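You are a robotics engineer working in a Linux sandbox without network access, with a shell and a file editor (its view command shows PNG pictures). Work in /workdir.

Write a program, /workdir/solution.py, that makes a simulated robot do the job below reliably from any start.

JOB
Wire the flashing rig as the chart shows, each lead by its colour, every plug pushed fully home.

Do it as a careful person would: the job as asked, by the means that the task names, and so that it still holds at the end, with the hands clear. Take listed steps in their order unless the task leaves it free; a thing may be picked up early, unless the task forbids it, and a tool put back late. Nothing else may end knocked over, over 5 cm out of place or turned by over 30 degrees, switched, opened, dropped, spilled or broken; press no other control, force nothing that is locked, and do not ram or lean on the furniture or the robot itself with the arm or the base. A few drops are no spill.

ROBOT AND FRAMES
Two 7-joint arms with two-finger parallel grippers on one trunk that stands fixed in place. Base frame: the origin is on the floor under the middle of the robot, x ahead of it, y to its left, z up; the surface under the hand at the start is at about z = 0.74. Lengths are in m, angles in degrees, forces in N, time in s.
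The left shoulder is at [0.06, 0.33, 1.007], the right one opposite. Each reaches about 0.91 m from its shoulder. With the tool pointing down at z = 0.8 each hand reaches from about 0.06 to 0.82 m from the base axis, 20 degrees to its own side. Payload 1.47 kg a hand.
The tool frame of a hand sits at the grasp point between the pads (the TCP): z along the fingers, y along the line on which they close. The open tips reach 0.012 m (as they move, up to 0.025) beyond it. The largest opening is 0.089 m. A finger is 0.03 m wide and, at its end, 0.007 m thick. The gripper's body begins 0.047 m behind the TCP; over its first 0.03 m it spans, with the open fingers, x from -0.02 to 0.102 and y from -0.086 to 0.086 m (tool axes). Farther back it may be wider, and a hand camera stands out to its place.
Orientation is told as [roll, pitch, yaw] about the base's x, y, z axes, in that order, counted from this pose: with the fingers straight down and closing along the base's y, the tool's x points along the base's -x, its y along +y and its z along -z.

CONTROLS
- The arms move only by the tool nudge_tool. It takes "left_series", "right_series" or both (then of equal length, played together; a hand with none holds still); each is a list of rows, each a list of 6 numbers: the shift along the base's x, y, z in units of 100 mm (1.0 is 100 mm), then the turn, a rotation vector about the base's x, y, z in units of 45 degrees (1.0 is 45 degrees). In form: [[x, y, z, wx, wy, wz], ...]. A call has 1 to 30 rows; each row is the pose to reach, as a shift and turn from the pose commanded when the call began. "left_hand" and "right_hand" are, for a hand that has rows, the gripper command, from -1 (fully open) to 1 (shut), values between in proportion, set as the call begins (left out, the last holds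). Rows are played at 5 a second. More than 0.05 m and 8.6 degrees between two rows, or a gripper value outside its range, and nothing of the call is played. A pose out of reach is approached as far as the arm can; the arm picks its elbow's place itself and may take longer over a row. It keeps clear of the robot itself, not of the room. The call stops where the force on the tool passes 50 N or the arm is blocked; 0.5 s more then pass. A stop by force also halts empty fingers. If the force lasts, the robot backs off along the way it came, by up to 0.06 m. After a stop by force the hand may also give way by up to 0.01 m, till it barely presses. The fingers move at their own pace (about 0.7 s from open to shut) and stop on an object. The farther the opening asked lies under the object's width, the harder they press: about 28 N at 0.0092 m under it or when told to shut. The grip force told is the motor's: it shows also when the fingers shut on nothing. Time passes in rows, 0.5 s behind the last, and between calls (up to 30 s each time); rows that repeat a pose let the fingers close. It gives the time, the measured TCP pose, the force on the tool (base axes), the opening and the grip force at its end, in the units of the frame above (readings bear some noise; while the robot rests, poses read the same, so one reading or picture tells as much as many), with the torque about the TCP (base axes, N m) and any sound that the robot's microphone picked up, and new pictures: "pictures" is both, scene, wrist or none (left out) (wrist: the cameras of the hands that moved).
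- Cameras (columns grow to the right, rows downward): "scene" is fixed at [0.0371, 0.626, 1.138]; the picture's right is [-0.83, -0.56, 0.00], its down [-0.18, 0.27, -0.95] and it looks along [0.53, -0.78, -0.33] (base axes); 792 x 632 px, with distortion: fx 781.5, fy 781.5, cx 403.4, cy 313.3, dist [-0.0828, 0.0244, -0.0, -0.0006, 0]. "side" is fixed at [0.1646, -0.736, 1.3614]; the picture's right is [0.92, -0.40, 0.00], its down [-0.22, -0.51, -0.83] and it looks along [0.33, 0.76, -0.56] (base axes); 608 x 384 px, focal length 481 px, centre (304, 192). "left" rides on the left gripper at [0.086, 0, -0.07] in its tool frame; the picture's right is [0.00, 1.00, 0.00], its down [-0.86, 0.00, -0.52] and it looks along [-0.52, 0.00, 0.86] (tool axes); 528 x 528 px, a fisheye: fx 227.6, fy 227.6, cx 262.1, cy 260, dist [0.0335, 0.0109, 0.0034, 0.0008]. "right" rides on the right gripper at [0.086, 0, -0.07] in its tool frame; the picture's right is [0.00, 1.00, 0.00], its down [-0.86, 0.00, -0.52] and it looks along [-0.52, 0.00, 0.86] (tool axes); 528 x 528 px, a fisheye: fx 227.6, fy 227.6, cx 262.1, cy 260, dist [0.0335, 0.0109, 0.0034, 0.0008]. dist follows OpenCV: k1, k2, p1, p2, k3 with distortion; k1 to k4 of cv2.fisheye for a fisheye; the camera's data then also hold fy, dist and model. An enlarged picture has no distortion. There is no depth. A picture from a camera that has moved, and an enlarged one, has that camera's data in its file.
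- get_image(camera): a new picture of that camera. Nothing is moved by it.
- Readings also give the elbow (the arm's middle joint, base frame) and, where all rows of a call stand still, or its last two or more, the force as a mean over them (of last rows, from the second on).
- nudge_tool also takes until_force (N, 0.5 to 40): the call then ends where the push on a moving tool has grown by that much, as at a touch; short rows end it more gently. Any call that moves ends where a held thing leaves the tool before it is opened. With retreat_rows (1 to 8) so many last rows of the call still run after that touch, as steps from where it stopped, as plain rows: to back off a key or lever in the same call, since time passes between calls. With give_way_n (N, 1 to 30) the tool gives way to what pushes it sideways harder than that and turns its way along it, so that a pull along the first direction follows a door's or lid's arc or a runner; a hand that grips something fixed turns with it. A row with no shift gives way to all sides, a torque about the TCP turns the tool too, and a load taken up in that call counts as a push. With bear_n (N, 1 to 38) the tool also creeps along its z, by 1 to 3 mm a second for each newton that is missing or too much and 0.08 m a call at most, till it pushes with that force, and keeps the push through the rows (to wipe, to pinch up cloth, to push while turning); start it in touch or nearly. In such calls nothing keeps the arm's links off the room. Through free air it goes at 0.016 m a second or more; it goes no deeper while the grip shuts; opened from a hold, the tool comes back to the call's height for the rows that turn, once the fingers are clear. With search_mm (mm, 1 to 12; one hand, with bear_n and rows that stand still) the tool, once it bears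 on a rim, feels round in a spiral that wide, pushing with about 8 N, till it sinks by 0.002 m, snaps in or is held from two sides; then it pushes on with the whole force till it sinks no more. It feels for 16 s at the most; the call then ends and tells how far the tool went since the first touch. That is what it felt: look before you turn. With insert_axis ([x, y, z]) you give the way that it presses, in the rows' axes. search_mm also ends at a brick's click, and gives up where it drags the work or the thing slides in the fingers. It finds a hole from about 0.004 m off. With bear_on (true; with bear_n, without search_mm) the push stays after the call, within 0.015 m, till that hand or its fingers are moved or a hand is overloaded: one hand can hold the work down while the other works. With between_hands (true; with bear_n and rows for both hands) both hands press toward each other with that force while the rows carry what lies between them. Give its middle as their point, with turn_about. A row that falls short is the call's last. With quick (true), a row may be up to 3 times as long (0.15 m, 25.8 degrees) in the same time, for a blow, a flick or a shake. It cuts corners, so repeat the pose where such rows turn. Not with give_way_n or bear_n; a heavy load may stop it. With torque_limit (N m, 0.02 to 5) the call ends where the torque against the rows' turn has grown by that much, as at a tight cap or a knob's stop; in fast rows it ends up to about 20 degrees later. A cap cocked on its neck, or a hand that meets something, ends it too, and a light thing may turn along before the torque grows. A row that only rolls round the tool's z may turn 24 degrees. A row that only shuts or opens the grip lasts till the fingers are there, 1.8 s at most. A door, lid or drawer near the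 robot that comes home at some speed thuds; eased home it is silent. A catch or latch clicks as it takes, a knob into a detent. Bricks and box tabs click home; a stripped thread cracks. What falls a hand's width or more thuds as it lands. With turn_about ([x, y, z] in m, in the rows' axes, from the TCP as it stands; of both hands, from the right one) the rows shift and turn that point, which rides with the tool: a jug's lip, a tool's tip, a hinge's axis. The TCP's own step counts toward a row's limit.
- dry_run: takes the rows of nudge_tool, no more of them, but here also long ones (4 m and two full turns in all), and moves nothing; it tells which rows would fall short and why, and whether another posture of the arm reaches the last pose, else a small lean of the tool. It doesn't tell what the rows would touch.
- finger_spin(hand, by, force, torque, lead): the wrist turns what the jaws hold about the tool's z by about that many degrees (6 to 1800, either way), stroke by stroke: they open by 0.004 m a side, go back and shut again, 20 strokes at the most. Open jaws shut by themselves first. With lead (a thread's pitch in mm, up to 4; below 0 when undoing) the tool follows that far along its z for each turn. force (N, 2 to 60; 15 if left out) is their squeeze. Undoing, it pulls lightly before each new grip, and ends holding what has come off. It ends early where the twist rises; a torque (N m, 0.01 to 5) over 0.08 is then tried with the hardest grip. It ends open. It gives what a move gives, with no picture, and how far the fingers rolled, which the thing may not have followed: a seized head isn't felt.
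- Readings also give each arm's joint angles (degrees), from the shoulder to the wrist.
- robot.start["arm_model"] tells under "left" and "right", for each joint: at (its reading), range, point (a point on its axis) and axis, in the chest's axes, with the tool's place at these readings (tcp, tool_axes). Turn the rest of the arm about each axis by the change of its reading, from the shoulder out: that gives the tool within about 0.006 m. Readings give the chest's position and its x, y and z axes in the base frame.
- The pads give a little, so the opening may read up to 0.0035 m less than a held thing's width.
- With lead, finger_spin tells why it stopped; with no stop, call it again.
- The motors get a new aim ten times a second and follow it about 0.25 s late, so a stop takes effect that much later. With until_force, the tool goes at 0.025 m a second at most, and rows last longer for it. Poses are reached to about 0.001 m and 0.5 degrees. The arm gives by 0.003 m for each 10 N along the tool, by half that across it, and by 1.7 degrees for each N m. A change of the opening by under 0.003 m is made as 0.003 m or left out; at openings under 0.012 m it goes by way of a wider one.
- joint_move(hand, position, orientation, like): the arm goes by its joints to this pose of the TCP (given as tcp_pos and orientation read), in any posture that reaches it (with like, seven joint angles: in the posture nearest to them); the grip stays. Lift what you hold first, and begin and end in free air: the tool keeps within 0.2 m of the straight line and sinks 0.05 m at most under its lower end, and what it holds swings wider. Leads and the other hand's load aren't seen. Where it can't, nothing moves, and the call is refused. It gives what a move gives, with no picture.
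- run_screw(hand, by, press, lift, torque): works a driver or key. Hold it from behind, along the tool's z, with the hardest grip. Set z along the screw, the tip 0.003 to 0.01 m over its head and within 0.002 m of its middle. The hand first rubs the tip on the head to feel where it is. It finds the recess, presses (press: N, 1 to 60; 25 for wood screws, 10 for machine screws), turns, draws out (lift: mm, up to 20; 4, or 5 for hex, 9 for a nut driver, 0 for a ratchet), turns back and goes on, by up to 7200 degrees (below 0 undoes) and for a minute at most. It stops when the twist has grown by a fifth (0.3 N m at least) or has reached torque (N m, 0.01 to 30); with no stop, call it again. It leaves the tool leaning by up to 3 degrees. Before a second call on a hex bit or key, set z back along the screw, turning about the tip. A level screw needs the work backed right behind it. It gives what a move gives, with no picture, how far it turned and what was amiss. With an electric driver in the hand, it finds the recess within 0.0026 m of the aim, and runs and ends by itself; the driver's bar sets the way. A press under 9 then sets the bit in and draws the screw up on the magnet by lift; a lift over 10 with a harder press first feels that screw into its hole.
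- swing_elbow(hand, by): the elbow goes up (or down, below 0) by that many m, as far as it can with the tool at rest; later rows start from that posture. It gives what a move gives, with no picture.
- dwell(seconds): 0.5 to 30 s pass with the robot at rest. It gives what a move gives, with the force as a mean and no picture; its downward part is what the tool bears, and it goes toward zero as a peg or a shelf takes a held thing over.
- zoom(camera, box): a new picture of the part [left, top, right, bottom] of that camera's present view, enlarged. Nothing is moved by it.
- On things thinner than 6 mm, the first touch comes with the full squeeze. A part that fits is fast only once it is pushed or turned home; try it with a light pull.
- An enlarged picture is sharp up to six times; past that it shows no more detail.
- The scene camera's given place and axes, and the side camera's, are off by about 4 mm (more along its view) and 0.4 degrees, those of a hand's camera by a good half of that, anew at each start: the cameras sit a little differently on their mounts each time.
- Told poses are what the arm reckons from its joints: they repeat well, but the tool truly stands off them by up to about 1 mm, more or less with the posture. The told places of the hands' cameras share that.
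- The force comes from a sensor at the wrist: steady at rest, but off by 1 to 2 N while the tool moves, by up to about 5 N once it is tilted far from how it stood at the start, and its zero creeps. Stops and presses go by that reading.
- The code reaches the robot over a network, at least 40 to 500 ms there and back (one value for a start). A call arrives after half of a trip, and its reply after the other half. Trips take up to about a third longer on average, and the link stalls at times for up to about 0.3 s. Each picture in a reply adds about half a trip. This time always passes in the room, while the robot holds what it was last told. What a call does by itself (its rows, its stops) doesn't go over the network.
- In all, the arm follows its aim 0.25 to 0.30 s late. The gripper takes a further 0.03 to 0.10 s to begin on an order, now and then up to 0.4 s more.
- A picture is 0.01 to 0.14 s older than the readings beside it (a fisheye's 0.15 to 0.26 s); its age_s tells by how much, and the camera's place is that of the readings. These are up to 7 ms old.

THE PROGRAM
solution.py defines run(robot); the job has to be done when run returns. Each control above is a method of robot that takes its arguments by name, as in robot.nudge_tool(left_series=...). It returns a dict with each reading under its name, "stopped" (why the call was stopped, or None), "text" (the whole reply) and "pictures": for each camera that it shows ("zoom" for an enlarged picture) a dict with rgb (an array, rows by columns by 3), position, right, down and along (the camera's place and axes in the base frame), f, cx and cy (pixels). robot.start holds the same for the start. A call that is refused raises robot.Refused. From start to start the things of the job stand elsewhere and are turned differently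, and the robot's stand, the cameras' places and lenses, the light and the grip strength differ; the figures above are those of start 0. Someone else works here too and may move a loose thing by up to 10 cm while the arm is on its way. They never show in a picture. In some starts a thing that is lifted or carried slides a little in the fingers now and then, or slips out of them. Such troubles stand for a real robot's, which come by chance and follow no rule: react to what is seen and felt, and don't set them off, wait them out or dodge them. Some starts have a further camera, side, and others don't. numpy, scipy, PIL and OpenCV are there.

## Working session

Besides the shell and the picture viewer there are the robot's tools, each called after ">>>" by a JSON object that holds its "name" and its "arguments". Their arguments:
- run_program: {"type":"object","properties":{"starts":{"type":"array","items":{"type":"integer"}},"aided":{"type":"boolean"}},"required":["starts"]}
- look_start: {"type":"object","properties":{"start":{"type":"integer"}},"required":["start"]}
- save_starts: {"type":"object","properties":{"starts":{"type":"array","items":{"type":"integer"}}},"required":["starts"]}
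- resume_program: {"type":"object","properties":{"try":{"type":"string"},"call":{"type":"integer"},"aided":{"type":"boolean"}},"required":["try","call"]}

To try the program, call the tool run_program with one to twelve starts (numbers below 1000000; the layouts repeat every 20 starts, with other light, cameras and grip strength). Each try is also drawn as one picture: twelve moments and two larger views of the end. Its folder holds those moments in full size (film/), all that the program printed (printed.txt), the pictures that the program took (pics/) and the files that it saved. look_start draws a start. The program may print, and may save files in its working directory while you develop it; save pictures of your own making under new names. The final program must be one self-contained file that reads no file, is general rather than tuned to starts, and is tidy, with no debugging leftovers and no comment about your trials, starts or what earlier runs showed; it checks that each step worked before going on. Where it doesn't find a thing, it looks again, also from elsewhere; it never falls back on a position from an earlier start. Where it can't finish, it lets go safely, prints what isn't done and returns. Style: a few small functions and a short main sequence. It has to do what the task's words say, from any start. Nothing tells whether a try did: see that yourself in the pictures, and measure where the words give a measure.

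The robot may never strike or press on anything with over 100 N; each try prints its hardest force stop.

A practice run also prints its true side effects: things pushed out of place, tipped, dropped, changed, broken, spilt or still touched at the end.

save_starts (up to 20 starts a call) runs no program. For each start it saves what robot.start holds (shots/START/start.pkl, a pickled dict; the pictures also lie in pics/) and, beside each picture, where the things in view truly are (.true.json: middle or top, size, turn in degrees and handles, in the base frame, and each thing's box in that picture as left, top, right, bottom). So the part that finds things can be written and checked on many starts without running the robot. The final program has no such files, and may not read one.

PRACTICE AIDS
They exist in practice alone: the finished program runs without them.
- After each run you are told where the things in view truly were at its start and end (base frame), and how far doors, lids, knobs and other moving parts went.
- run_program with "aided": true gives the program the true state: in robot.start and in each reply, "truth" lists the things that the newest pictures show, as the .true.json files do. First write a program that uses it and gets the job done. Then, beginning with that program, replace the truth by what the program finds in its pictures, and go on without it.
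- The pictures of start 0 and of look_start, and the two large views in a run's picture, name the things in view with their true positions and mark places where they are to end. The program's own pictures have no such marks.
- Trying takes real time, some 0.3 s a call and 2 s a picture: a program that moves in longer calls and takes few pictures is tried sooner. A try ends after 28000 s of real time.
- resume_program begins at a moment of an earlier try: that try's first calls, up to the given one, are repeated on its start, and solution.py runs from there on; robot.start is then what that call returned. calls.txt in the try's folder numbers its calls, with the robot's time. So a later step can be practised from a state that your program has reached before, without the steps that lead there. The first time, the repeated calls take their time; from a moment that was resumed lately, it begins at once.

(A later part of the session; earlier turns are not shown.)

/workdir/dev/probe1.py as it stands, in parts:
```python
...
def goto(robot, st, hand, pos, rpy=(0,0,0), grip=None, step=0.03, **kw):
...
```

>>> {"name": "run_program", "arguments": {"starts": [0], "aided": true}}

```text
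start 0: the program ran to its end; ended at 16 s after 15 calls; force stops 0; side effects: none; picture: runs/002_start0/film.png
truly, at the start (base frame, m): red lead middle [0.383, 0.135, 0.749]; red plug middle [0.48, 0.181, 0.752], turned -90.0 degrees; red plug middle [0.48, 0.089, 0.752], turned -90.0 degrees; black lead middle [0.384, -0.005, 0.749]; black plug middle [0.48, 0.041, 0.752], turned -90.0 degrees; black plug middle [0.48, -0.051, 0.752], turned -90.0 degrees; yellow lead middle [0.384, -0.145, 0.749]; yellow plug middle [0.48, -0.099, 0.752], turned -90.0 degrees; yellow plug middle [0.48, -0.191, 0.752], turned -90.0 degrees; white lead middle [0.384, -0.285, 0.749]; white plug middle [0.478, -0.239, 0.751], turned -90.0 degrees; white plug middle [0.478, -0.331, 0.751], turned -90.0 degrees; bench supply middle [0.592, 0.13, 0.785], turned -90.0 degrees; board jig middle [0.592, -0.038, 0.778], turned -90.0 degrees; brown work mat middle [0.48, -0.075, 0.747], turned -90.0 degrees; service box middle [0.592, -0.19, 0.774], turned -90.0 degrees
truly, at the end (base frame, m): red lead middle [0.383, 0.135, 0.749]; red plug middle [0.48, 0.181, 0.752], turned -90.0 degrees; red plug middle [0.48, 0.089, 0.752], turned -90.0 degrees; black lead middle [0.384, -0.005, 0.749]; black plug middle [0.48, 0.041, 0.752], turned -90.0 degrees; black plug middle [0.48, -0.051, 0.752], turned -90.0 degrees; yellow lead middle [0.384, -0.145, 0.749]; yellow plug middle [0.48, -0.099, 0.752], turned -90.0 degrees; yellow plug middle [0.48, -0.191, 0.752], turned -90.0 degrees; white lead middle [0.384, -0.285, 0.749]; white plug middle [0.478, -0.239, 0.751], turned -90.0 degrees; white plug middle [0.478, -0.331, 0.751], turned -90.0 degrees; service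 box middle [0.592, -0.19, 0.774], turned -90.0 degrees; brown work mat middle [0.48, -0.075, 0.747], turned -90.0 degrees; mini computer middle [0.592, -0.303, 0.774], turned -90.0 degrees; board jig middle [0.592, -0.038, 0.778], turned -90.0 degrees
]
right_elbow: [0.0178, -0.5261, 1.2273]
left joints allow a turn about the tool's z of: [20.0, -330.0]
chest position: [0.0, -0.0001, 1.0072]
chest axes: [[1.0, 0.0, 0.0], [0.0, 1.0, 0.0], [0.0, 0.0, 1.0]]
left [174, 150, 350, 326] {'position': array([0.3839, 0.1298, 0.93  ]), 'right': array([-0.0018,  1.    ,  0.001 ]), 'down': array([0.8562, 0.001 , 0.5167]), 'along': array([ 0.5167,  0.0018, -0.8562]), 'f': 604.2, 'cx': 264.2, 'cy': 334.6, 'age_s': 0.246, 'rgb': (528, 528, 3)}
left [88, 88, 440, 440] {'position': array([0.3839, 0.1298, 0.93  ]), 'right': array([-0.0017,  1.    ,  0.001 ]), 'down': array([0.8561, 0.0009, 0.5167]), 'along': array([ 0.5167,  0.0018, -0.8561]), 'f': 217.7, 'cx': 259.4, 'cy': 254.7, 'age_s': 0.246, 'rgb': (528, 528, 3)}
left [174, 200, 350, 376] {'position': array([0.4135, 0.1301, 0.8802]), 'right': array([-0.001 ,  1.    ,  0.0015]), 'down': array([8.564e-01, 1.000e-04, 5.162e-01]), 'along': array([ 0.5162,  0.0018, -0.8564]), 'f': 599.1, 'cx': 264.2, 'cy': 174.2, 'age_s': 0.234, 'rgb': (528, 528, 3)}
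scene [200, 200, 464, 464] {'position': array([0.0371, 0.626 , 1.138 ]), 'right': array([-0.827 , -0.5621,  0.    ]), 'down': array([-0.1827,  0.2689, -0.9457]), 'along': array([ 0.5316, -0.7821, -0.3251]), 'f': 1857.3, 'cx': 567.2, 'cy': 271.1, 'age_s': 0.07, 'rgb': (632, 792, 3)}
left [130, 200, 350, 376] {'position': array([ 4.137e-01, -7.000e-04,  8.801e-01]), 'right': array([-0.0011,  1.    ,  0.0015]), 'down': array([8.563e-01, 2.000e-04, 5.166e-01]), 'along': array([ 0.5166,  0.0018, -0.8563]), 'f': 460.4, 'cx': 325.1, 'cy': 190.2, 'age_s': 0.245, 'rgb': (528, 528, 3)}
right [174, 150, 350, 326] {'position': array([ 0.3839, -0.2005,  0.9292]), 'right': array([-7.0e-04,  1.0e+00, -4.1e-03]), 'down': array([0.8542, 0.0027, 0.52  ]), 'along': array([ 0.52  , -0.0031, -0.8542]), 'f': 604.2, 'cx': 264.2, 'cy': 334.6, 'age_s': 0.231, 'rgb': (528, 528, 3)}
right [174, 200, 350, 376] {'position': array([ 0.4138, -0.1998,  0.8801]), 'right': array([-0.0015,  1.    ,  0.0029]), 'down': array([ 8.565e-01, -2.000e-04,  5.161e-01]), 'along': array([ 0.5161,  0.0032, -0.8565]), 'f': 599.1, 'cx': 264.2, 'cy': 174.2, 'age_s': 0.238, 'rgb': (528, 528, 3)}
side [260, 130, 460, 330] {'position': array([ 0.1646, -0.736 ,  1.3614]), 'right': array([ 0.9169, -0.3992,  0.    ]), 'down': array([-0.2232, -0.5126, -0.8291]), 'along': array([ 0.331 ,  0.7602, -0.5591]), 'f': 924.1, 'cx': 196.5, 'cy': 119.0, 'age_s': 0.099, 'rgb': (384, 608, 3)}
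```

```bash
cd /workdir; ls -R runs/002_start0; cat runs/002_start0/calls.txt; head -c 3000 runs/002_start0/printed.txt | tail -c 1500
```

```text
runs/002_start0:
calls.txt
film
film.png
log.pkl
pics
printed.txt
solution.py

runs/002_start0/film:
00_0s.png
01_4s.png
02_4s.png
03_6s.png
04_6s.png
05_8s.png
06_8s.png
07_14s.png
08_14s.png
09_16s.png
10_16s.png
11_16s.png

runs/002_start0/pics:
000_left.json
000_left.png
000_right.json
000_right.png
000_scene.json
000_scene.png
000_side.json
000_side.png
002_left.json
002_left.png
002_scene.json
002_scene.png
003_zoom.json
003_zoom.png
004_zoom.json
004_zoom.png
005_left.json
005_left.png
005_scene.json
005_scene.png
006_zoom.json
006_zoom.png
007_zoom.json
007_zoom.png
008_left.json
008_left.png
008_scene.json
008_scene.png
009_zoom.json
009_zoom.png
011_right.json
011_right.png
011_scene.json
011_scene.png
012_zoom.json
012_zoom.png
013_right.json
013_right.png
013_scene.json
013_scene.png
014_zoom.json
014_zoom.png
015_zoom.json
015_zoom.png
1 2.0 s nudge_tool
2 4.3 s nudge_tool
3 4.4 s zoom
4 4.5 s zoom
5 6.0 s nudge_tool
6 6.1 s zoom
7 6.2 s zoom
8 8.2 s nudge_tool
9 8.4 s zoom
10 11.4 s nudge_tool
11 14.2 s nudge_tool
12 14.4 s zoom
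13 15.8 s nudge_tool
14 16.0 s zoom
15 16.1 s zoom
, -0.318, 0.748], [0.456, -0.331, 0.751], [0.456, -0.239, 0.751]], 'top_z': 0.751}, {'name': 'white plug', 'centre': [0.478, -0.239, 0.751], 'size': [0.016, 0.01, 0.047], 'yaw': -90.0, 'tilt': 90, 'foot_top_z': [0.746, 0.756]}, {'name': 'white plug', 'centre': [0.478, -0.331, 0.751], 'size': [0.016, 0.01, 0.047], 'yaw': -90.0, 'tilt': 90, 'foot_top_z': [0.746, 0.756]}, {'name': 'bench supply', 'centre': [0.592, 0.13, 0.785], 'size': [0.125, 0.1, 0.078], 'yaw': -90.0, 'tilt': 0, 'foot_top_z': [0.746, 0.824]}, {'name': 'board jig', 'centre': [0.592, -0.038, 0.778], 'size': [0.16, 0.1, 0.064], 'yaw': -90.0, 'tilt': 0, 'foot_top_z': [0.746, 0.81]}, {'name': 'brown work mat', 'centre': [0.48, -0.075, 0.747], 'size': [0.558, 0.349, 0.015], 'yaw': -90.0, 'tilt': 0, 'foot_top_z': [0.74, 0.755]}, {'name': 'service box', 'centre': [0.592, -0.19, 0.774], 'size': [0.095, 0.1, 0.056], 'yaw': -90.0, 'tilt': 0, 'foot_top_z': [0.746, 0.802]}]
time_s: 4.3
left_tcp_pos: [0.4702, 0.13, 0.86]
left_orientation: [0.0, 0.0, 0.0]
left_force: [0.1, 0.2, 0.3]
left_mean force: [0.28, 0.2, 0.06]
left_wrist_torque: [-0.04, 0.01, 0.0]
left_grip_width: 0.0889
left_gripper_force: 0.1
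left_joint angles: [24.9, 6.0, 1.1, 128.8, -0.2, 45.2, -153.8]
left_elbow: [0.1349, 0.2939, 1.2931]
right_tcp_pos: [0.3998, -0.3505, 1.0498]
right_orientation: [0.2, -0.1, 0.1]
right_force: [0.0, 0.3, -0.1]
right_mean force: [-0.04, 0.29, -0.04]
right_wrist_torque: [-0.04, 0.0, 0.01]
right_grip_width: 0.0889
right_gripper_force
```

```bash
cd /workdir; cat > dev/mont.py <<'EOF'
import sys,cv2,numpy as np
def mont(files,out,cols=3,size=528):
    ims=[]
    for f in files:
        im=cv2.imread(f) if isinstance(f,str) else f
        s=size/max(im.shape[:2]); im=cv2.resize(im,None,fx=s,fy=s,interpolation=cv2.INTER_AREA if s<1 else cv2.INTER_CUBIC)
        c=np.zeros((size,size,3),np.uint8); c[:im.shape[0],:im.shape[1]]=im[:size,:size]
        if isinstance(f,str): cv2.putText(c,f.split('/')[-1][:-4],(5,18),0,.55,(0,255,0),1)
        ims.append(c)
    while len(ims)%cols: ims.append(np.zeros_like(ims[0]))
    cv2.imwrite(out,np.vstack([np.hstack(ims[i:i+cols]) for i in range(0,len(ims),cols)]))
if __name__=='__main__':
    mont(sys.argv[4:],sys.argv[1],int(sys.argv[2]),int(sys.argv[3]))
EOF
P=runs/002_start0/pics; python3 dev/mont.py tmp/m.png 3 528 $P/002_left.png $P/003_zoom.png $P/006_zoom.png $P/009_zoom.png $P/012_zoom.png $P/014_zoom.png
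```

```text
(no output)
```

View /workdir/tmp/m.png

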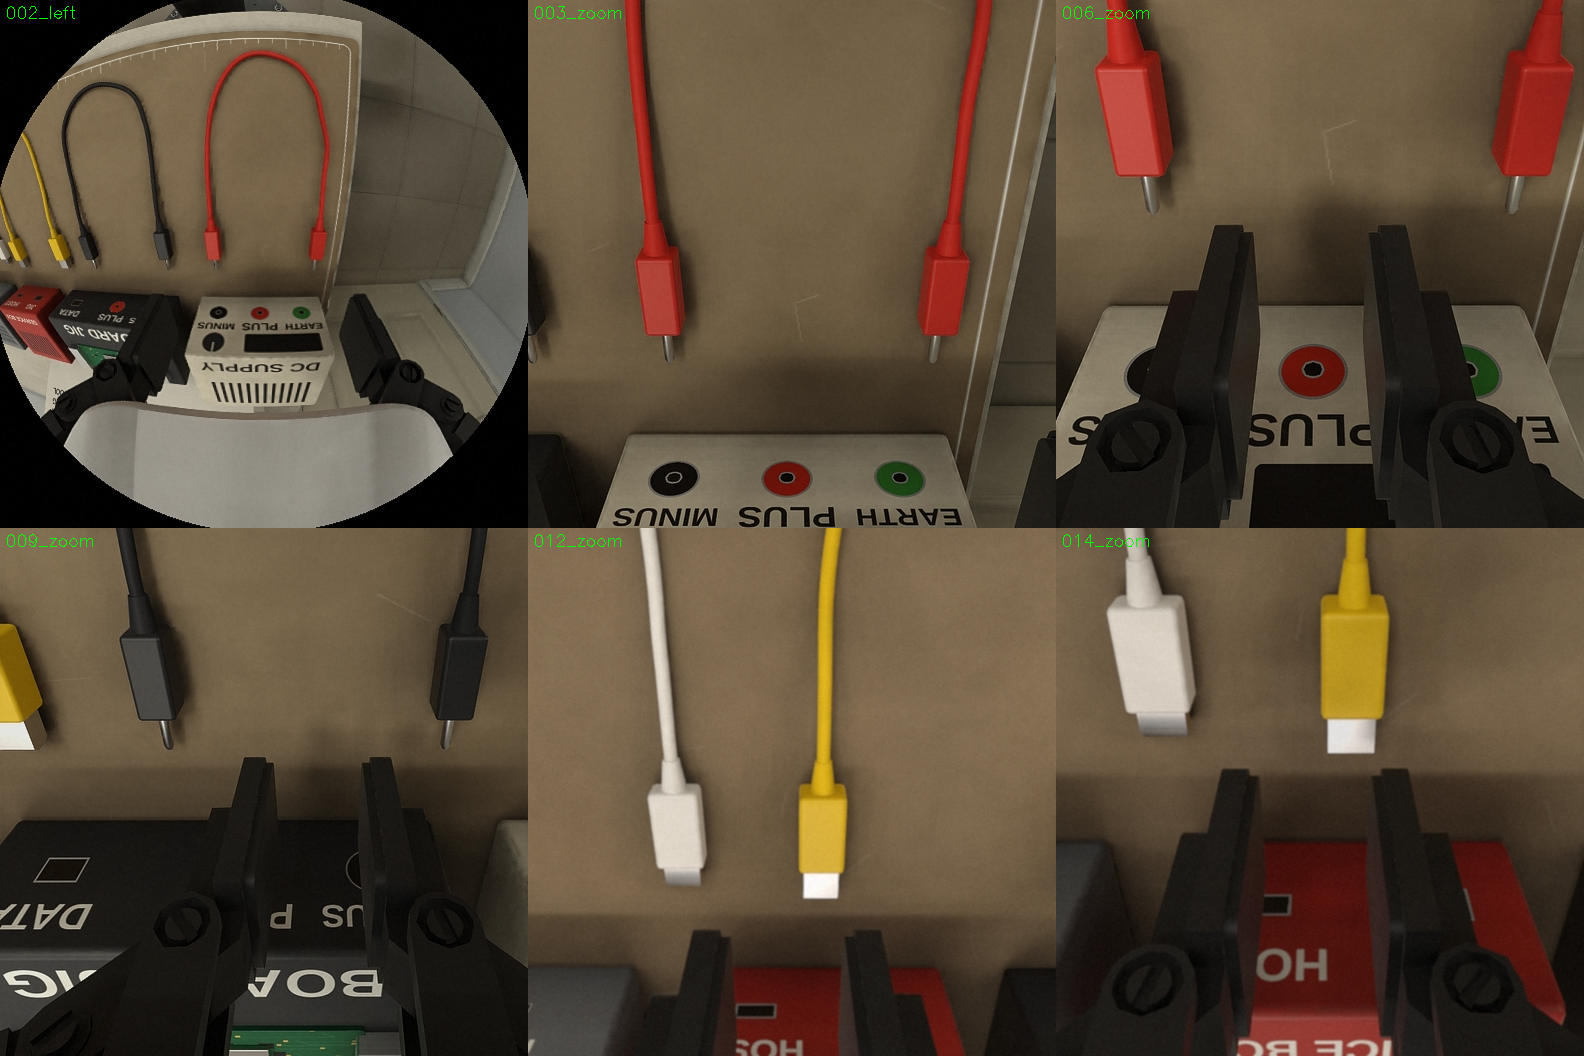

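View /workdir/runs/002_start0/pics/007_zoom.png

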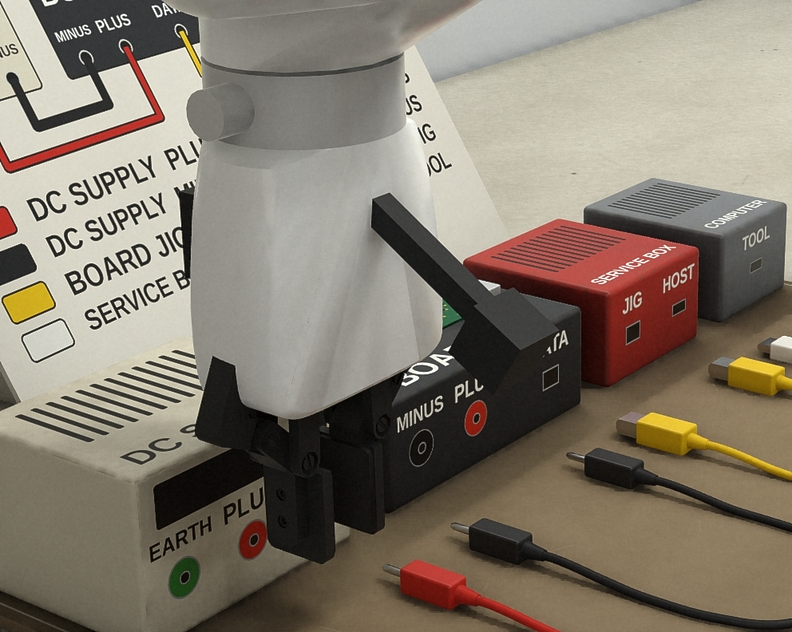

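```bash
cd /workdir; cat > dev/geo.py <<'EOF'
import numpy as np, cv2, json
def load(path):
    p=json.load(open(path+'.json')); p={k:(np.array(v) if isinstance(v,list) else v) for k,v in p.items()}
    p['rgb']=cv2.imread(path+'.png')[:,:,::-1].copy(); return p
def project(p,X):
    X=np.asarray(X,float)-p['position']
    x,y,z=X@p['right'],X@p['down'],X@p['along']
    m=p.get('model')
    if m=='fisheye':
        r=np.hypot(x,y)+1e-12; t=np.arctan2(r,z); k=p['dist']
        s=t*(1+k[0]*t**2+k[1]*t**4+k[2]*t**6+k[3]*t**8)/r
        return np.stack([p['f']*x*s+p['cx'],p['fy']*y*s+p['cy']],-1)
    x,y=x/z,y/z
    if m=='radial':
        k=p['dist']; r2=x*x+y*y; s=1+k[0]*r2+k[1]*r2**2+k[4]*r2**3
        x,y=x*s+2*k[2]*x*y+k[3]*(r2+2*x*x),y*s+k[2]*(r2+2*y*y)+2*k[3]*x*y
    return np.stack([p['f']*x+p['cx'],p.get('fy',p['f'])*y+p['cy']],-1)
def rect(p,o,u,v,nu,nv,res):
    a,b=np.meshgrid(np.arange(nu)*res,np.arange(nv)*res)
    X=np.array(o)+a[...,None]*np.array(u)+b[...,None]*np.array(v)
    q=project(p,X).astype(np.float32)
    return cv2.remap(p['rgb'],q[...,0],q[...,1],cv2.INTER_CUBIC)
def grid(im,res,step=0.01,lab0=(0,0),sg=(1,1)):
    im=im[:,:,::-1].copy(); n=step/res
    for i in range(int(im.shape[1]/n)+1):
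        x=int(round(i*n)); im[:8,x:x+1]=(0,255,255); im[::4,x:x+1]=(0,160,160)
        cv2.putText(im,str(int(round(lab0[0]+sg[0]*i*step*1000))),(x+2,20),0,.35,(0,255,255),1)
    for i in range(int(im.shape[0]/n)+1):
        y=int(round(i*n)); im[y:y+1,::4]=(0,160,160)
        cv2.putText(im,str(int(round(lab0[1]+sg[1]*i*step*1000))),(2,y+12),0,.35,(0,255,255),1)
    return im
EOF
cat > dev/probe2.py <<'EOF'
exec(open('/workdir/dev/probe1.py').read().split('def run')[0]) if False else None
EOF
python3 - <<'EOF'
src=open('/workdir/dev/probe1.py').read().split('def run')[0]
src+='''
def run(robot):
    st=robot.start
    def z(cam,box):
        r=robot.zoom(camera=cam,box=box)
    st=goto(robot,st,'right',(0.40,-0.40,1.05))
    st=goto(robot,st,'left',(0.47,0.13,0.86))
    for y in (0.13,0.0,-0.08,-0.19,-0.30):
        if y==-0.19:
            st=goto(robot,st,'left',(0.45,0.25,1.0))
            st=goto(robot,st,'right',(0.47,y,0.86))
        h='left' if y>-0.1 else 'right'
        st=goto(robot,st,h,(0.50,y,0.80),pictures='wrist')
        z(h,[174,220,350,396])
        st=goto(robot,st,h,(0.50,y,0.86))
    for y in (-0.331,-0.239,-0.191):
        st=goto(robot,st,'right',(0.56,y,0.86))
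        z('right',[204,90,324,210])
    st=goto(robot,st,'right',(0.45,-0.4,1.0))
    st=goto(robot,st,'left',(0.47,0.13,0.86))
    for y in (0.041,0.089):
        st=goto(robot,st,'left',(0.56,y,0.86))
        z('left',[204,90,324,210])
'''
open('/workdir/solution.py','w').write(src)
EOF
```

```text
(no output)
```

>>> {"name": "run_program", "arguments": {"starts": [0], "aided": true}}

```text
start 0: the program ran to its end; ended at 43 s after 31 calls; force stops 0; side effects: none; picture: runs/003_start0/film.png
truly, at the start (base frame, m): red lead middle [0.383, 0.135, 0.749]; red plug middle [0.48, 0.181, 0.752], turned -90.0 degrees; red plug middle [0.48, 0.089, 0.752], turned -90.0 degrees; black lead middle [0.384, -0.005, 0.749]; black plug middle [0.48, 0.041, 0.752], turned -90.0 degrees; black plug middle [0.48, -0.051, 0.752], turned -90.0 degrees; yellow lead middle [0.384, -0.145, 0.749]; yellow plug middle [0.48, -0.099, 0.752], turned -90.0 degrees; yellow plug middle [0.48, -0.191, 0.752], turned -90.0 degrees; white lead middle [0.384, -0.285, 0.749]; white plug middle [0.478, -0.239, 0.751], turned -90.0 degrees; white plug middle [0.478, -0.331, 0.751], turned -90.0 degrees; bench supply middle [0.592, 0.13, 0.785], turned -90.0 degrees; board jig middle [0.592, -0.038, 0.778], turned -90.0 degrees; brown work mat middle [0.48, -0.075, 0.747], turned -90.0 degrees; service box middle [0.592, -0.19, 0.774], turned -90.0 degrees
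truly, at the end (base frame, m): red lead middle [0.383, 0.135, 0.749]; red plug middle [0.48, 0.181, 0.752], turned -90.0 degrees; red plug middle [0.48, 0.089, 0.752], turned -90.0 degrees; black lead middle [0.384, -0.005, 0.749]; black plug middle [0.48, 0.041, 0.752], turned -90.0 degrees; black plug middle [0.48, -0.051, 0.752], turned -90.0 degrees; yellow lead middle [0.384, -0.145, 0.749]; yellow plug middle [0.48, -0.099, 0.752], turned -90.0 degrees; yellow plug middle [0.48, -0.191, 0.752], turned -90.0 degrees; white lead middle [0.384, -0.285, 0.749]; white plug middle [0.478, -0.239, 0.751], turned -90.0 degrees; white plug middle [0.478, -0.331, 0.751], turned -90.0 degrees; bench supply middle [0.592, 0.13, 0.785], turned -90.0 degrees; board jig middle [0.592, -0.038, 0.778], turned -90.0 degrees; brown work mat middle [0.48, -0.075, 0.747], turned -90.0 degrees; wiring chart middle [0.79, -0.08, 0.873], turned -84.0 degrees
```

```bash
cd /workdir; ls runs/003_start0/pics | grep png | tr '\n' ' '; cat > tmp/r.py <<'EOF'
import sys; sys.path.insert(0,'dev')
from geo import *
import glob
fs=sorted(glob.glob('runs/003_start0/pics/*_zoom.png'))
ims=[]
res=0.00025
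for f,y in zip(fs[:5],(0.13,0.0,-0.08,-0.19,-0.30)):
    p=load(f[:-4])
    im=rect(p,(0.542,y+0.06,0.826),(0,-1,0),(0,0,-1),480,340,res)
    ims.append(grid(im,res,lab0=(y*1000+60,826),sg=(-1,-1)))
ims.append(np.zeros_like(ims[0]))
cv2.imwrite('tmp/m.png',np.vstack([np.hstack(ims[:3]),np.hstack(ims[3:])]))
ims=[]
res=0.000125
for f,y,z in zip(fs[5:],(-0.331,-0.239,-0.191,0.041,0.089),(0.756,0.756,0.759,0.758,0.758)):
    p=load(f[:-4])
    im=rect(p,(0.515,y+0.02,z),(0,-1,0),(-1,0,0),320,560,res)
    ims.append(grid(im,res,step=0.005,lab0=(20,515),sg=(-1,-1)))
cv2.imwrite('tmp/m2.png',np.hstack(ims))
EOF
python3 tmp/r.py
```

```text
000_left.png 000_right.png 000_scene.png 000_side.png 003_left.png 005_zoom.png 007_left.png 008_zoom.png 011_left.png 012_zoom.png 017_right.png 018_zoom.png 021_right.png 022_zoom.png 026_zoom.png 028_zoom.png 030_zoom.png 035_zoom.png 038_zoom.png 
```

View /workdir/tmp/m.png

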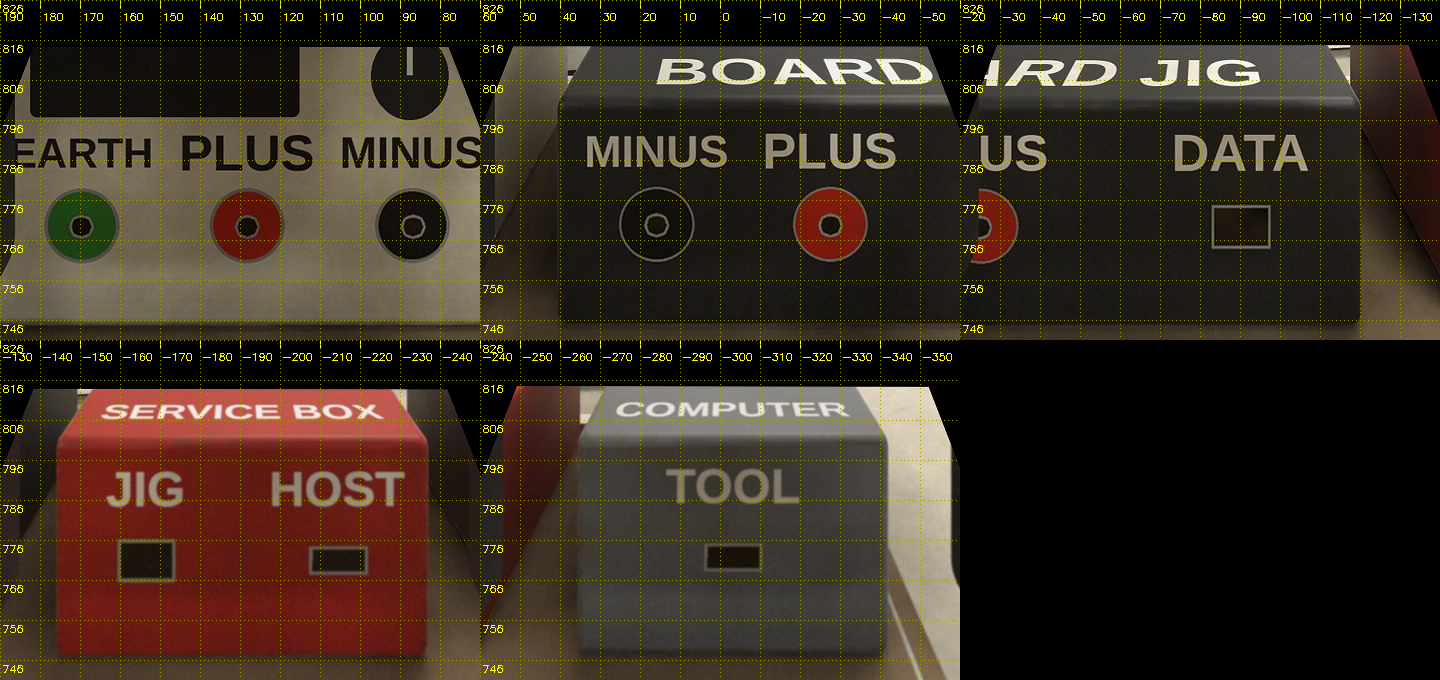

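View /workdir/tmp/m2.png

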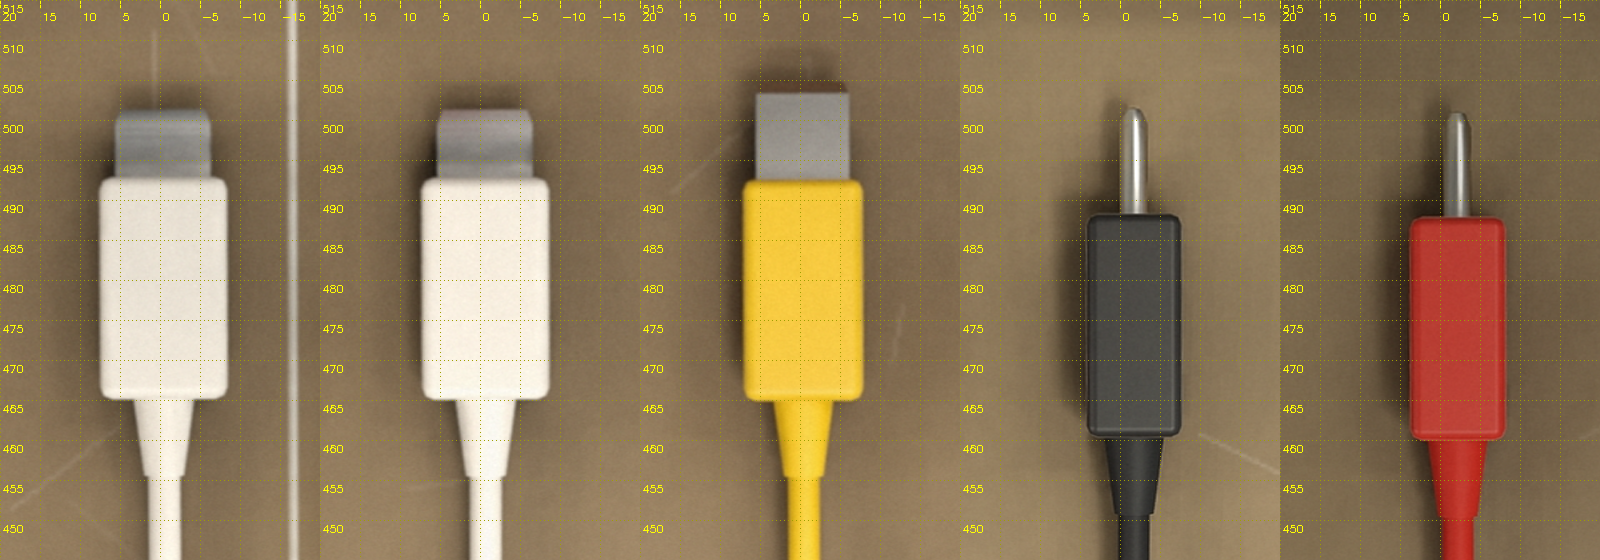

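```bash
cd /workdir; cat > dev/base.py <<'EOF'
import numpy as np, pickle
from scipy.spatial.transform import Rotation as Rot
class R:
    def __init__(s,robot): s.r=robot; s.st=robot.start
    def pos(s,h): return np.array(s.st[h+'_tcp_pos'])
    def show(s,h,tag=''):
        st=s.st
        snd=[l for l in st['text'].split('\n') if not l.startswith(('left','right','chest','time_s'))]
        print(f"{tag:14s} t={st['time_s']} p={(s.pos(h)*1000).round(1)} o={st[h+'_orientation']} F={st[h+'_force']} M={st[h+'_wrist_torque']} w={st[h+'_grip_width']} g={st[h+'_gripper_force']} stop={st['stopped']} {snd}")
    def goto(s,h,pos,rpy=(0,0,0),grip=None,step=0.03,hold=2,**kw):
        st=s.st
        p=s.pos(h); Q=Rot.from_euler('xyz',st[h+'_orientation'],degrees=True)
        d=np.array(pos)-p; w=(Rot.from_euler('xyz',rpy,degrees=True)*Q.inv()).as_rotvec(degrees=True)
        n=int(min(30-hold,max(2,np.ceil(np.linalg.norm(d)/step),np.ceil(np.linalg.norm(w)/6))))
        rows=[list(d*10*k/n)+list(w/45*k/n) for k in range(1,n+1)]
        rows+= [rows[-1]]*hold
        a={h+'_series':rows}
        if grip is not None: a[h+'_hand']=grip
        a.update(kw); s.st=s.r.nudge_tool(**a); return s.st
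    def shift(s,h,d,n=2,hold=2,grip=None,**kw):
        rows=[list(np.array(d)*10*k/n)+[0,0,0] for k in range(1,n+1)]
        rows+= [rows[-1]]*hold
        a={h+'_series':rows}
        if grip is not None: a[h+'_hand']=grip
        a.update(kw); s.st=s.r.nudge_tool(**a); return s.st
    def zoom(s,cam,box): return s.r.zoom(camera=cam,box=box)['pictures']['zoom']
def G(w): return 1-2*w/0.0889
EOF
cat dev/base.py - > solution.py <<'EOF'
def run(robot):
    r=R(robot); h='left'
    r.goto('right',(0.40,-0.35,1.05))
    r.goto(h,(0.476,0.135,0.80),grip=G(0.022)); r.show(h,'above')
    r.shift(h,(0,0,-0.04),n=20,hold=0,until_force=3); r.show(h,'touch22')
    r.shift(h,(0,0,0)); r.show(h,'rest')
    r.shift(h,(0,0,0.01),grip=G(0.012)); r.show(h,'up')
    r.shift(h,(0,0,-0.02),n=20,hold=0,until_force=3); r.show(h,'touch12')
    r.shift(h,(0,0,0)); r.show(h,'rest')
    zt=r.pos(h)[2]
    r.goto(h,(0.476,0.135,0.80)); 
    r.goto(h,(0.476,0.181,0.80),grip=G(0.022)); r.show(h,'above')
    r.goto(h,(0.476,0.181,zt+0.0015),step=0.01); r.show(h,'down')
    r.zoom(h,[202,200,322,320])
    r.shift(h,(0,0,0),n=3,grip=1); r.show(h,'shut')
    z0=r.pos(h)[2]
    r.zoom(h,[202,200,322,320])
    r.goto(h,(0.476,0.181,z0+0.018),step=0.01); r.show(h,'lift')
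    r.zoom(h,[202,200,322,320])
    r.goto(h,(0.500,0.130,z0+0.018),step=0.01,pictures='both'); r.show(h,'pre')
    r.zoom(h,[202,200,322,320])
    r.goto(h,(0.508,0.130,z0+0.018),step=0.01); r.show(h,'pre')
    r.zoom(h,[202,200,322,320])
    r.zoom('scene',[200,340,332,472])
    for k in range(24):
        r.shift(h,(0.001,0,0),n=1); r.show(h,'in %d'%k)
        if r.st[h+'_force'][0]<-40: break
    r.zoom(h,[202,200,322,320])
    r.zoom('scene',[200,340,332,472])
    r.shift(h,(0,0,0),n=3,grip=G(0.024)); r.show(h,'open')
    r.shift(h,(0,0,0.06),n=4,pictures='both'); r.show(h,'up')
EOF
```

```text
(no output)
```

>>> {"name": "run_program", "arguments": {"starts": [0], "aided": true}}

```text
start 0: the program ran to its end; ended at 62 s after 48 calls; force stops 0; side effects: fr supply is still touched; picture: runs/004_start0/film.png
truly, at the start (base frame, m): red lead middle [0.383, 0.135, 0.749]; red plug middle [0.48, 0.181, 0.752], turned -90.0 degrees; red plug middle [0.48, 0.089, 0.752], turned -90.0 degrees; black lead middle [0.384, -0.005, 0.749]; black plug middle [0.48, 0.041, 0.752], turned -90.0 degrees; black plug middle [0.48, -0.051, 0.752], turned -90.0 degrees; yellow lead middle [0.384, -0.145, 0.749]; yellow plug middle [0.48, -0.099, 0.752], turned -90.0 degrees; yellow plug middle [0.48, -0.191, 0.752], turned -90.0 degrees; white lead middle [0.384, -0.285, 0.749]; white plug middle [0.478, -0.239, 0.751], turned -90.0 degrees; white plug middle [0.478, -0.331, 0.751], turned -90.0 degrees; bench supply middle [0.592, 0.13, 0.785], turned -90.0 degrees; board jig middle [0.592, -0.038, 0.778], turned -90.0 degrees; brown work mat middle [0.48, -0.075, 0.747], turned -90.0 degrees; service box middle [0.592, -0.19, 0.774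], turned -90.0 degrees
truly, at the end (base frame, m): red lead middle [0.405, 0.122, 0.749]; red plug middle [0.516, 0.13, 0.752], turned -104.0 degrees; red plug middle [0.482, 0.088, 0.752], turned -82.0 degrees; black lead middle [0.384, -0.005, 0.749]; black plug middle [0.481, 0.041, 0.752], turned -90.0 degrees; black plug middle [0.481, -0.051, 0.752], turned -90.0 degrees; yellow lead middle [0.384, -0.145, 0.749]; yellow plug middle [0.48, -0.099, 0.752], turned -90.0 degrees; yellow plug middle [0.48, -0.191, 0.752], turned -90.0 degrees; white lead middle [0.384, -0.285, 0.749]; white plug middle [0.478, -0.239, 0.751], turned -90.0 degrees; white plug middle [0.478, -0.331, 0.751], turned -90.0 degrees; bench supply middle [0.594, 0.13, 0.785], turned -90.0 degrees; board jig middle [0.593, -0.038, 0.778], turned -90.0 degrees; brown work mat middle [0.481, -0.075, 0.747], turned -90.0 degrees; wiring chart middle [0.79, -0.08, 0.873], turned -84.0 degrees
3.  130.  791.5] o=[0.2, 0.6, -0.3] F=[-7.9, 0.8, 3.4] M=[0.03, 0.09, 0.02] w=0.0122 g=27.2 stop=None []
in 8           t=39.0 p=[513.1 130.1 791.5] o=[0.2, 0.7, -0.4] F=[-9.4, 0.5, 3.9] M=[0.01, 0.08, 0.01] w=0.0122 g=27.3 stop=None []
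in 9           t=40.2 p=[513.2 130.  791.6] o=[0.3, 0.8, -0.4] F=[-12.2, 1.3, 5.2] M=[0.02, 0.11, 0.03] w=0.0122 g=28.2 stop=None []
in 10          t=41.4 p=[513.3 130.  791.6] o=[0.3, 0.8, -0.4] F=[-12.0, 1.2, 5.2] M=[0.02, 0.12, 0.03] w=0.0122 g=27.9 stop=None []
in 11          t=42.6 p=[513.1 129.6 791.5] o=[0.4, 1.0, -0.3] F=[-15.4, 2.2, 6.7] M=[0.04, 0.14, 0.06] w=0.0122 g=27.2 stop=None []
in 12          t=43.9 p=[513.3 129.6 791.5] o=[0.4, 1.1, -0.4] F=[-16.9, 2.0, 7.2] M=[0.04, 0.17, 0.06] w=0.0122 g=28.0 stop=None []
in 13          t=45.1 p=[513.4 129.6 791.6] o=[0.4, 1.2, -0.4] F=[-20.1, 2.8, 8.8] M=[0.05, 0.18, 0.07] w=0.0122 g=28.2 stop=None []
in 14          t=46.3 p=[513.5 129.5 791.6] o=[0.4, 1.2, -0.4] F=[-19.8, 2.8, 8.6] M=[0.04, 0.19, 0.08] w=0.0122 g=28.0 stop=None []
in 15          t=47.5 p=[513.8 129.7 791.7] o=[0.5, 1.3, -0.4] F=[-22.8, 3.6, 10.3] M=[0.08, 0.22, 0.1] w=0.0122 g=27.6 stop=None []
in 16          t=48.8 p=[514.  129.7 791.7] o=[0.5, 1.4, -0.4] F=[-24.2, 3.4, 10.9] M=[0.05, 0.23, 0.09] w=0.0122 g=27.9 stop=None []
in 17          t=50.0 p=[514.2 129.6 791.7] o=[0.6, 1.6, -0.4] F=[-26.7, 3.8, 12.6] M=[0.1, 0.25, 0.11] w=0.0122 g=28.1 stop=None []
in 18          t=51.2 p=[514.3 129.6 791.7] o=[0.6, 1.6, -0.4] F=[-26.3, 3.9, 12.4] M=[0.07, 0.25, 0.1] w=0.0122 g=28.2 stop=None []
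in 19          t=52.4 p=[514.7 129.5 791. ] o=[0.6, 1.8, -0.4] F=[-28.5, 4.4, 12.6] M=[0.08, 0.27, 0.12] w=0.0122 g=28.0 stop=None []
in 20          t=53.6 p=[515.5 129.3 789.8] o=[0.6, 1.8, -0.5] F=[-28.9, 3.8, 11.8] M=[0.07, 0.26, 0.1] w=0.0122 g=27.5 stop=None []
in 21          t=54.8 p=[515.9 129.5 789.5] o=[0.6, 1.9, -0.5] F=[-29.1, 3.7, 11.3] M=[0.07, 0.25, 0.1] w=0.0122 g=28.0 stop=None []
in 22          t=56.0 p=[516.1 129.5 789.5] o=[0.6, 1.9, -0.5] F=[-29.1, 3.6, 10.6] M=[0.07, 0.28, 0.09] w=0.0122 g=28.3 stop=None []
in 23          t=57.3 p=[516.9 129.3 788.6] o=[0.7, 2.1, -0.5] F=[-30.4, 3.9, 10.0] M=[0.1, 0.32, 0.1] w=0.0122 g=28.3 stop=None []
open           t=60.1 p=[517.4 129.7 788.5] o=[0.7, 2.1, -0.5] F=[0.0, -0.3, 0.1] M=[0.04, 0.01, -0.01] w=0.0239 g=0.1 stop=None []
up             t=61.9 p=[529.1 130.4 848.9] o=[-0.1, 0.8, -0.1] F=[-5.1, -0.4, -1.8] M=[-0.01, 0.2, 0.01] w=0.0239 g=0.1 stop=None []
```

```bash
cd /workdir; head -22 runs/004_start0/printed.txt; P=runs/004_start0/pics; python3 dev/mont.py tmp/m.png 4 400 $P/*_zoom.png
```

```text
above          t=4.7 p=[476.2 135.  800.6] o=[0.0, -0.1, -0.1] F=[0.0, -0.1, 0.4] M=[0.0, 0.0, 0.0] w=0.022 g=0.1 stop=None []
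touch22        t=8.6 p=[475.7 134.8 771. ] o=[0.0, 0.0, -0.1] F=[-0.2, -0.2, 0.4] M=[0.02, -0.03, 0.01] w=0.022 g=0.1 stop=stopped in row 17 (left hand): the force on the tool changed by as much as was asked; the commanded pose now lies on the row's line, as far along as the tool got ["stopped in row 17 (left hand): the force on the tool changed by as much as was asked; the commanded pose now lies on the row's line, as far along as the tool got"]
rest           t=10.0 p=[475.9 134.8 771. ] o=[0.0, 0.0, -0.1] F=[-0.2, 0.0, 0.5] M=[0.01, -0.02, 0.0] w=0.022 g=0.0 stop=None []
up             t=11.4 p=[476.1 135.  781.2] o=[0.0, 0.0, -0.1] F=[0.0, 0.0, 0.0] M=[-0.01, -0.01, 0.0] w=0.0122 g=0.0 stop=None []
touch12        t=14.4 p=[476. 135. 771.] o=[0.0, 0.0, -0.1] F=[0.2, 0.1, 0.1] M=[-0.01, 0.04, 0.0] w=0.0122 g=0.1 stop=stopped in row 12 (left hand): the force on the tool changed by as much as was asked; the commanded pose now lies on the row's line, as far along as the tool got ["stopped in row 12 (left hand): the force on the tool changed by as much as was asked; the commanded pose now lies on the row's line, as far along as the tool got"]
rest           t=15.9 p=[476.1 135.  771. ] o=[0.0, 0.0, -0.1] F=[0.2, 0.0, 0.0] M=[0.0, 0.04, 0.0] w=0.0122 g=0.1 stop=None []
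above          t=18.7 p=[475.8 180.9 799.8] o=[0.1, 0.0, 0.2] F=[0.0, 0.2, 0.3] M=[-0.03, 0.0, 0.0] w=0.022 g=0.0 stop=None []
down           t=20.3 p=[476.5 180.8 773. ] o=[0.1, 0.0, 0.2] F=[0.2, 0.5, 0.3] M=[-0.06, 0.04, 0.0] w=0.022 g=0.1 stop=None []
shut           t=22.4 p=[476.5 180.8 773.1] o=[0.1, 0.0, 0.2] F=[0.3, 0.3, 0.5] M=[-0.06, 0.05, 0.0] w=0.0122 g=28.0 stop=None []
lift           t=23.9 p=[475.2 180.9 790.8] o=[0.1, 0.1, -0.3] F=[-0.1, 0.1, -0.2] M=[-0.02, -0.02, 0.0] w=0.0122 g=28.3 stop=None []
pre            t=26.2 p=[499.9 130.  791. ] o=[-0.3, -0.1, 0.3] F=[-0.1, 0.4, -0.4] M=[-0.05, -0.01, 0.0] w=0.0122 g=27.4 stop=None []
pre            t=27.8 p=[508.2 130.3 791.3] o=[0.1, 0.2, -0.2] F=[-0.1, 0.4, -0.3] M=[-0.05, -0.01, 0.0] w=0.0122 g=27.9 stop=None []
in 0           t=29.3 p=[509.5 129.9 791.3] o=[0.1, 0.2, -0.2] F=[-0.1, 0.4, 0.0] M=[-0.05, -0.01, -0.01] w=0.0122 g=27.7 stop=None []
in 1           t=30.5 p=[510.2 130.5 791.2] o=[0.1, 0.2, -0.2] F=[-0.2, 0.2, -0.1] M=[-0.02, -0.03, -0.01] w=0.0122 g=27.8 stop=None []
in 2           t=31.7 p=[511.7 130.3 791.1] o=[0.1, 0.2, -0.2] F=[-0.4, 0.2, 0.0] M=[-0.02, -0.06, 0.0] w=0.0122 g=28.0 stop=None []
in 3           t=32.9 p=[511.7 130.3 791.2] o=[0.1, 0.2, -0.2] F=[-0.4, 0.2, 0.0] M=[-0.03, -0.06, 0.0] w=0.0122 g=28.2 stop=None []
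in 4           t=34.1 p=[512.8 130.1 791.3] o=[0.1, 0.2, -0.3] F=[-1.9, 0.1, 0.5] M=[-0.02, 0.02, -0.01] w=0.0122 g=28.1 stop=None []
in 5           t=35.4 p=[512.9 130.1 791.4] o=[0.2, 0.4, -0.3] F=[-5.2, 0.2, 2.0] M=[-0.01, 0.06, 0.0] w=0.0122 g=28.0 stop=None []
in 6           t=36.6 p=[512.9 130.1 791.4] o=[0.2, 0.4, -0.3] F=[-5.3, 0.1, 2.0] M=[0.0, 0.04, 0.0] w=0.0122 g=27.4 stop=None []
in 7           t=37.8 p=[513.  130.  791.5] o=[0.2, 0.6, -0.3] F=[-7.9, 0.8, 3.4] M=[0.03, 0.09, 0.02] w=0.0122 g=27.2 stop=None []
in 8           t=39.0 p=[513.1 130.1 791.5] o=[0.2, 0.7, -0.4] F=[-9.4, 0.5, 3.9] M=[0.01, 0.08, 0.01] w=0.0122 g=27.3 stop=None []
in 9           t=40.2 p=[513.2 130.  791.6] o=[0.3, 0.8, -0.4] F=[-12.2, 1.3, 5.2] M=[0.02, 0.11, 0.03] w=0.0122 g=28.2 stop=None []
```

View /workdir/tmp/m.png

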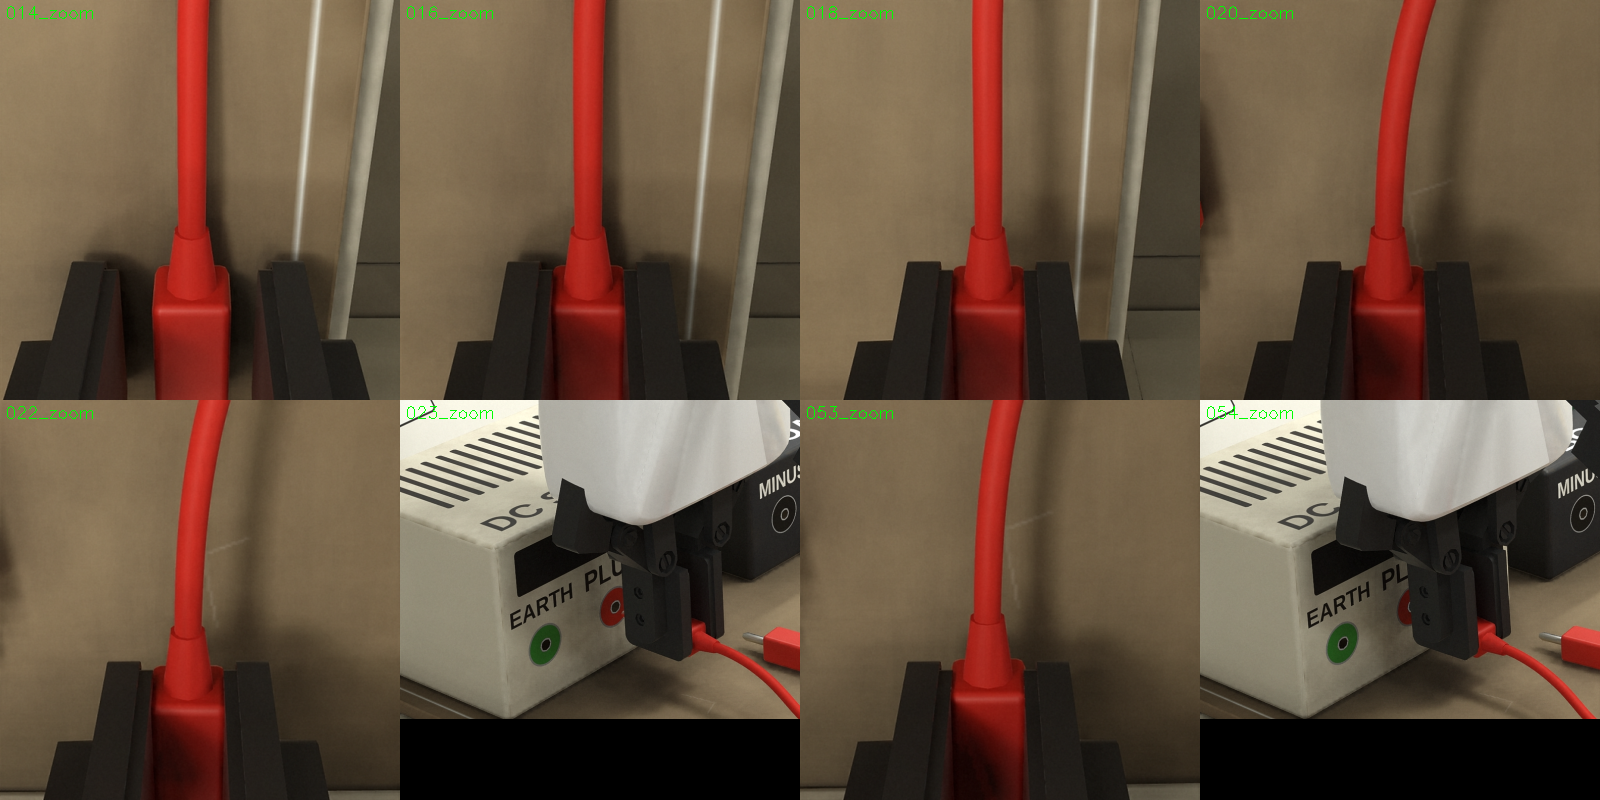

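```bash
cd /workdir; sed -n 12,22p runs/004_start0/calls.txt; cat dev/base.py - > solution.py <<'EOF'
def run(robot):
    r=R(robot); h='left'; B=[212,275,312,375]
    r.show(h,'start')
    r.zoom(h,B)
    r.shift(h,(0,0,0),n=2,hold=0,bear_n=25,search_mm=3,insert_axis=[1,0,0]); r.show(h,'search')
    r.zoom(h,B)
    r.shift(h,(0,0,0)); r.show(h,'rest')
    r.zoom('scene',[200,340,332,472])
    r.shift(h,(0,0,0),n=3,grip=G(0.024)); r.show(h,'open')
    r.zoom(h,B)
    r.shift(h,(-0.005,0,0.06),n=4,pictures='both'); r.show(h,'up')
    r.zoom('scene',[200,340,332,472])
EOF
```

```text
12 22.4 s nudge_tool
13 22.5 s zoom
14 23.9 s nudge_tool
15 24.0 s zoom
16 26.2 s nudge_tool
17 26.4 s zoom
18 27.8 s nudge_tool
19 27.9 s zoom
20 28.0 s zoom
21 29.3 s nudge_tool
22 30.5 s nudge_tool
```

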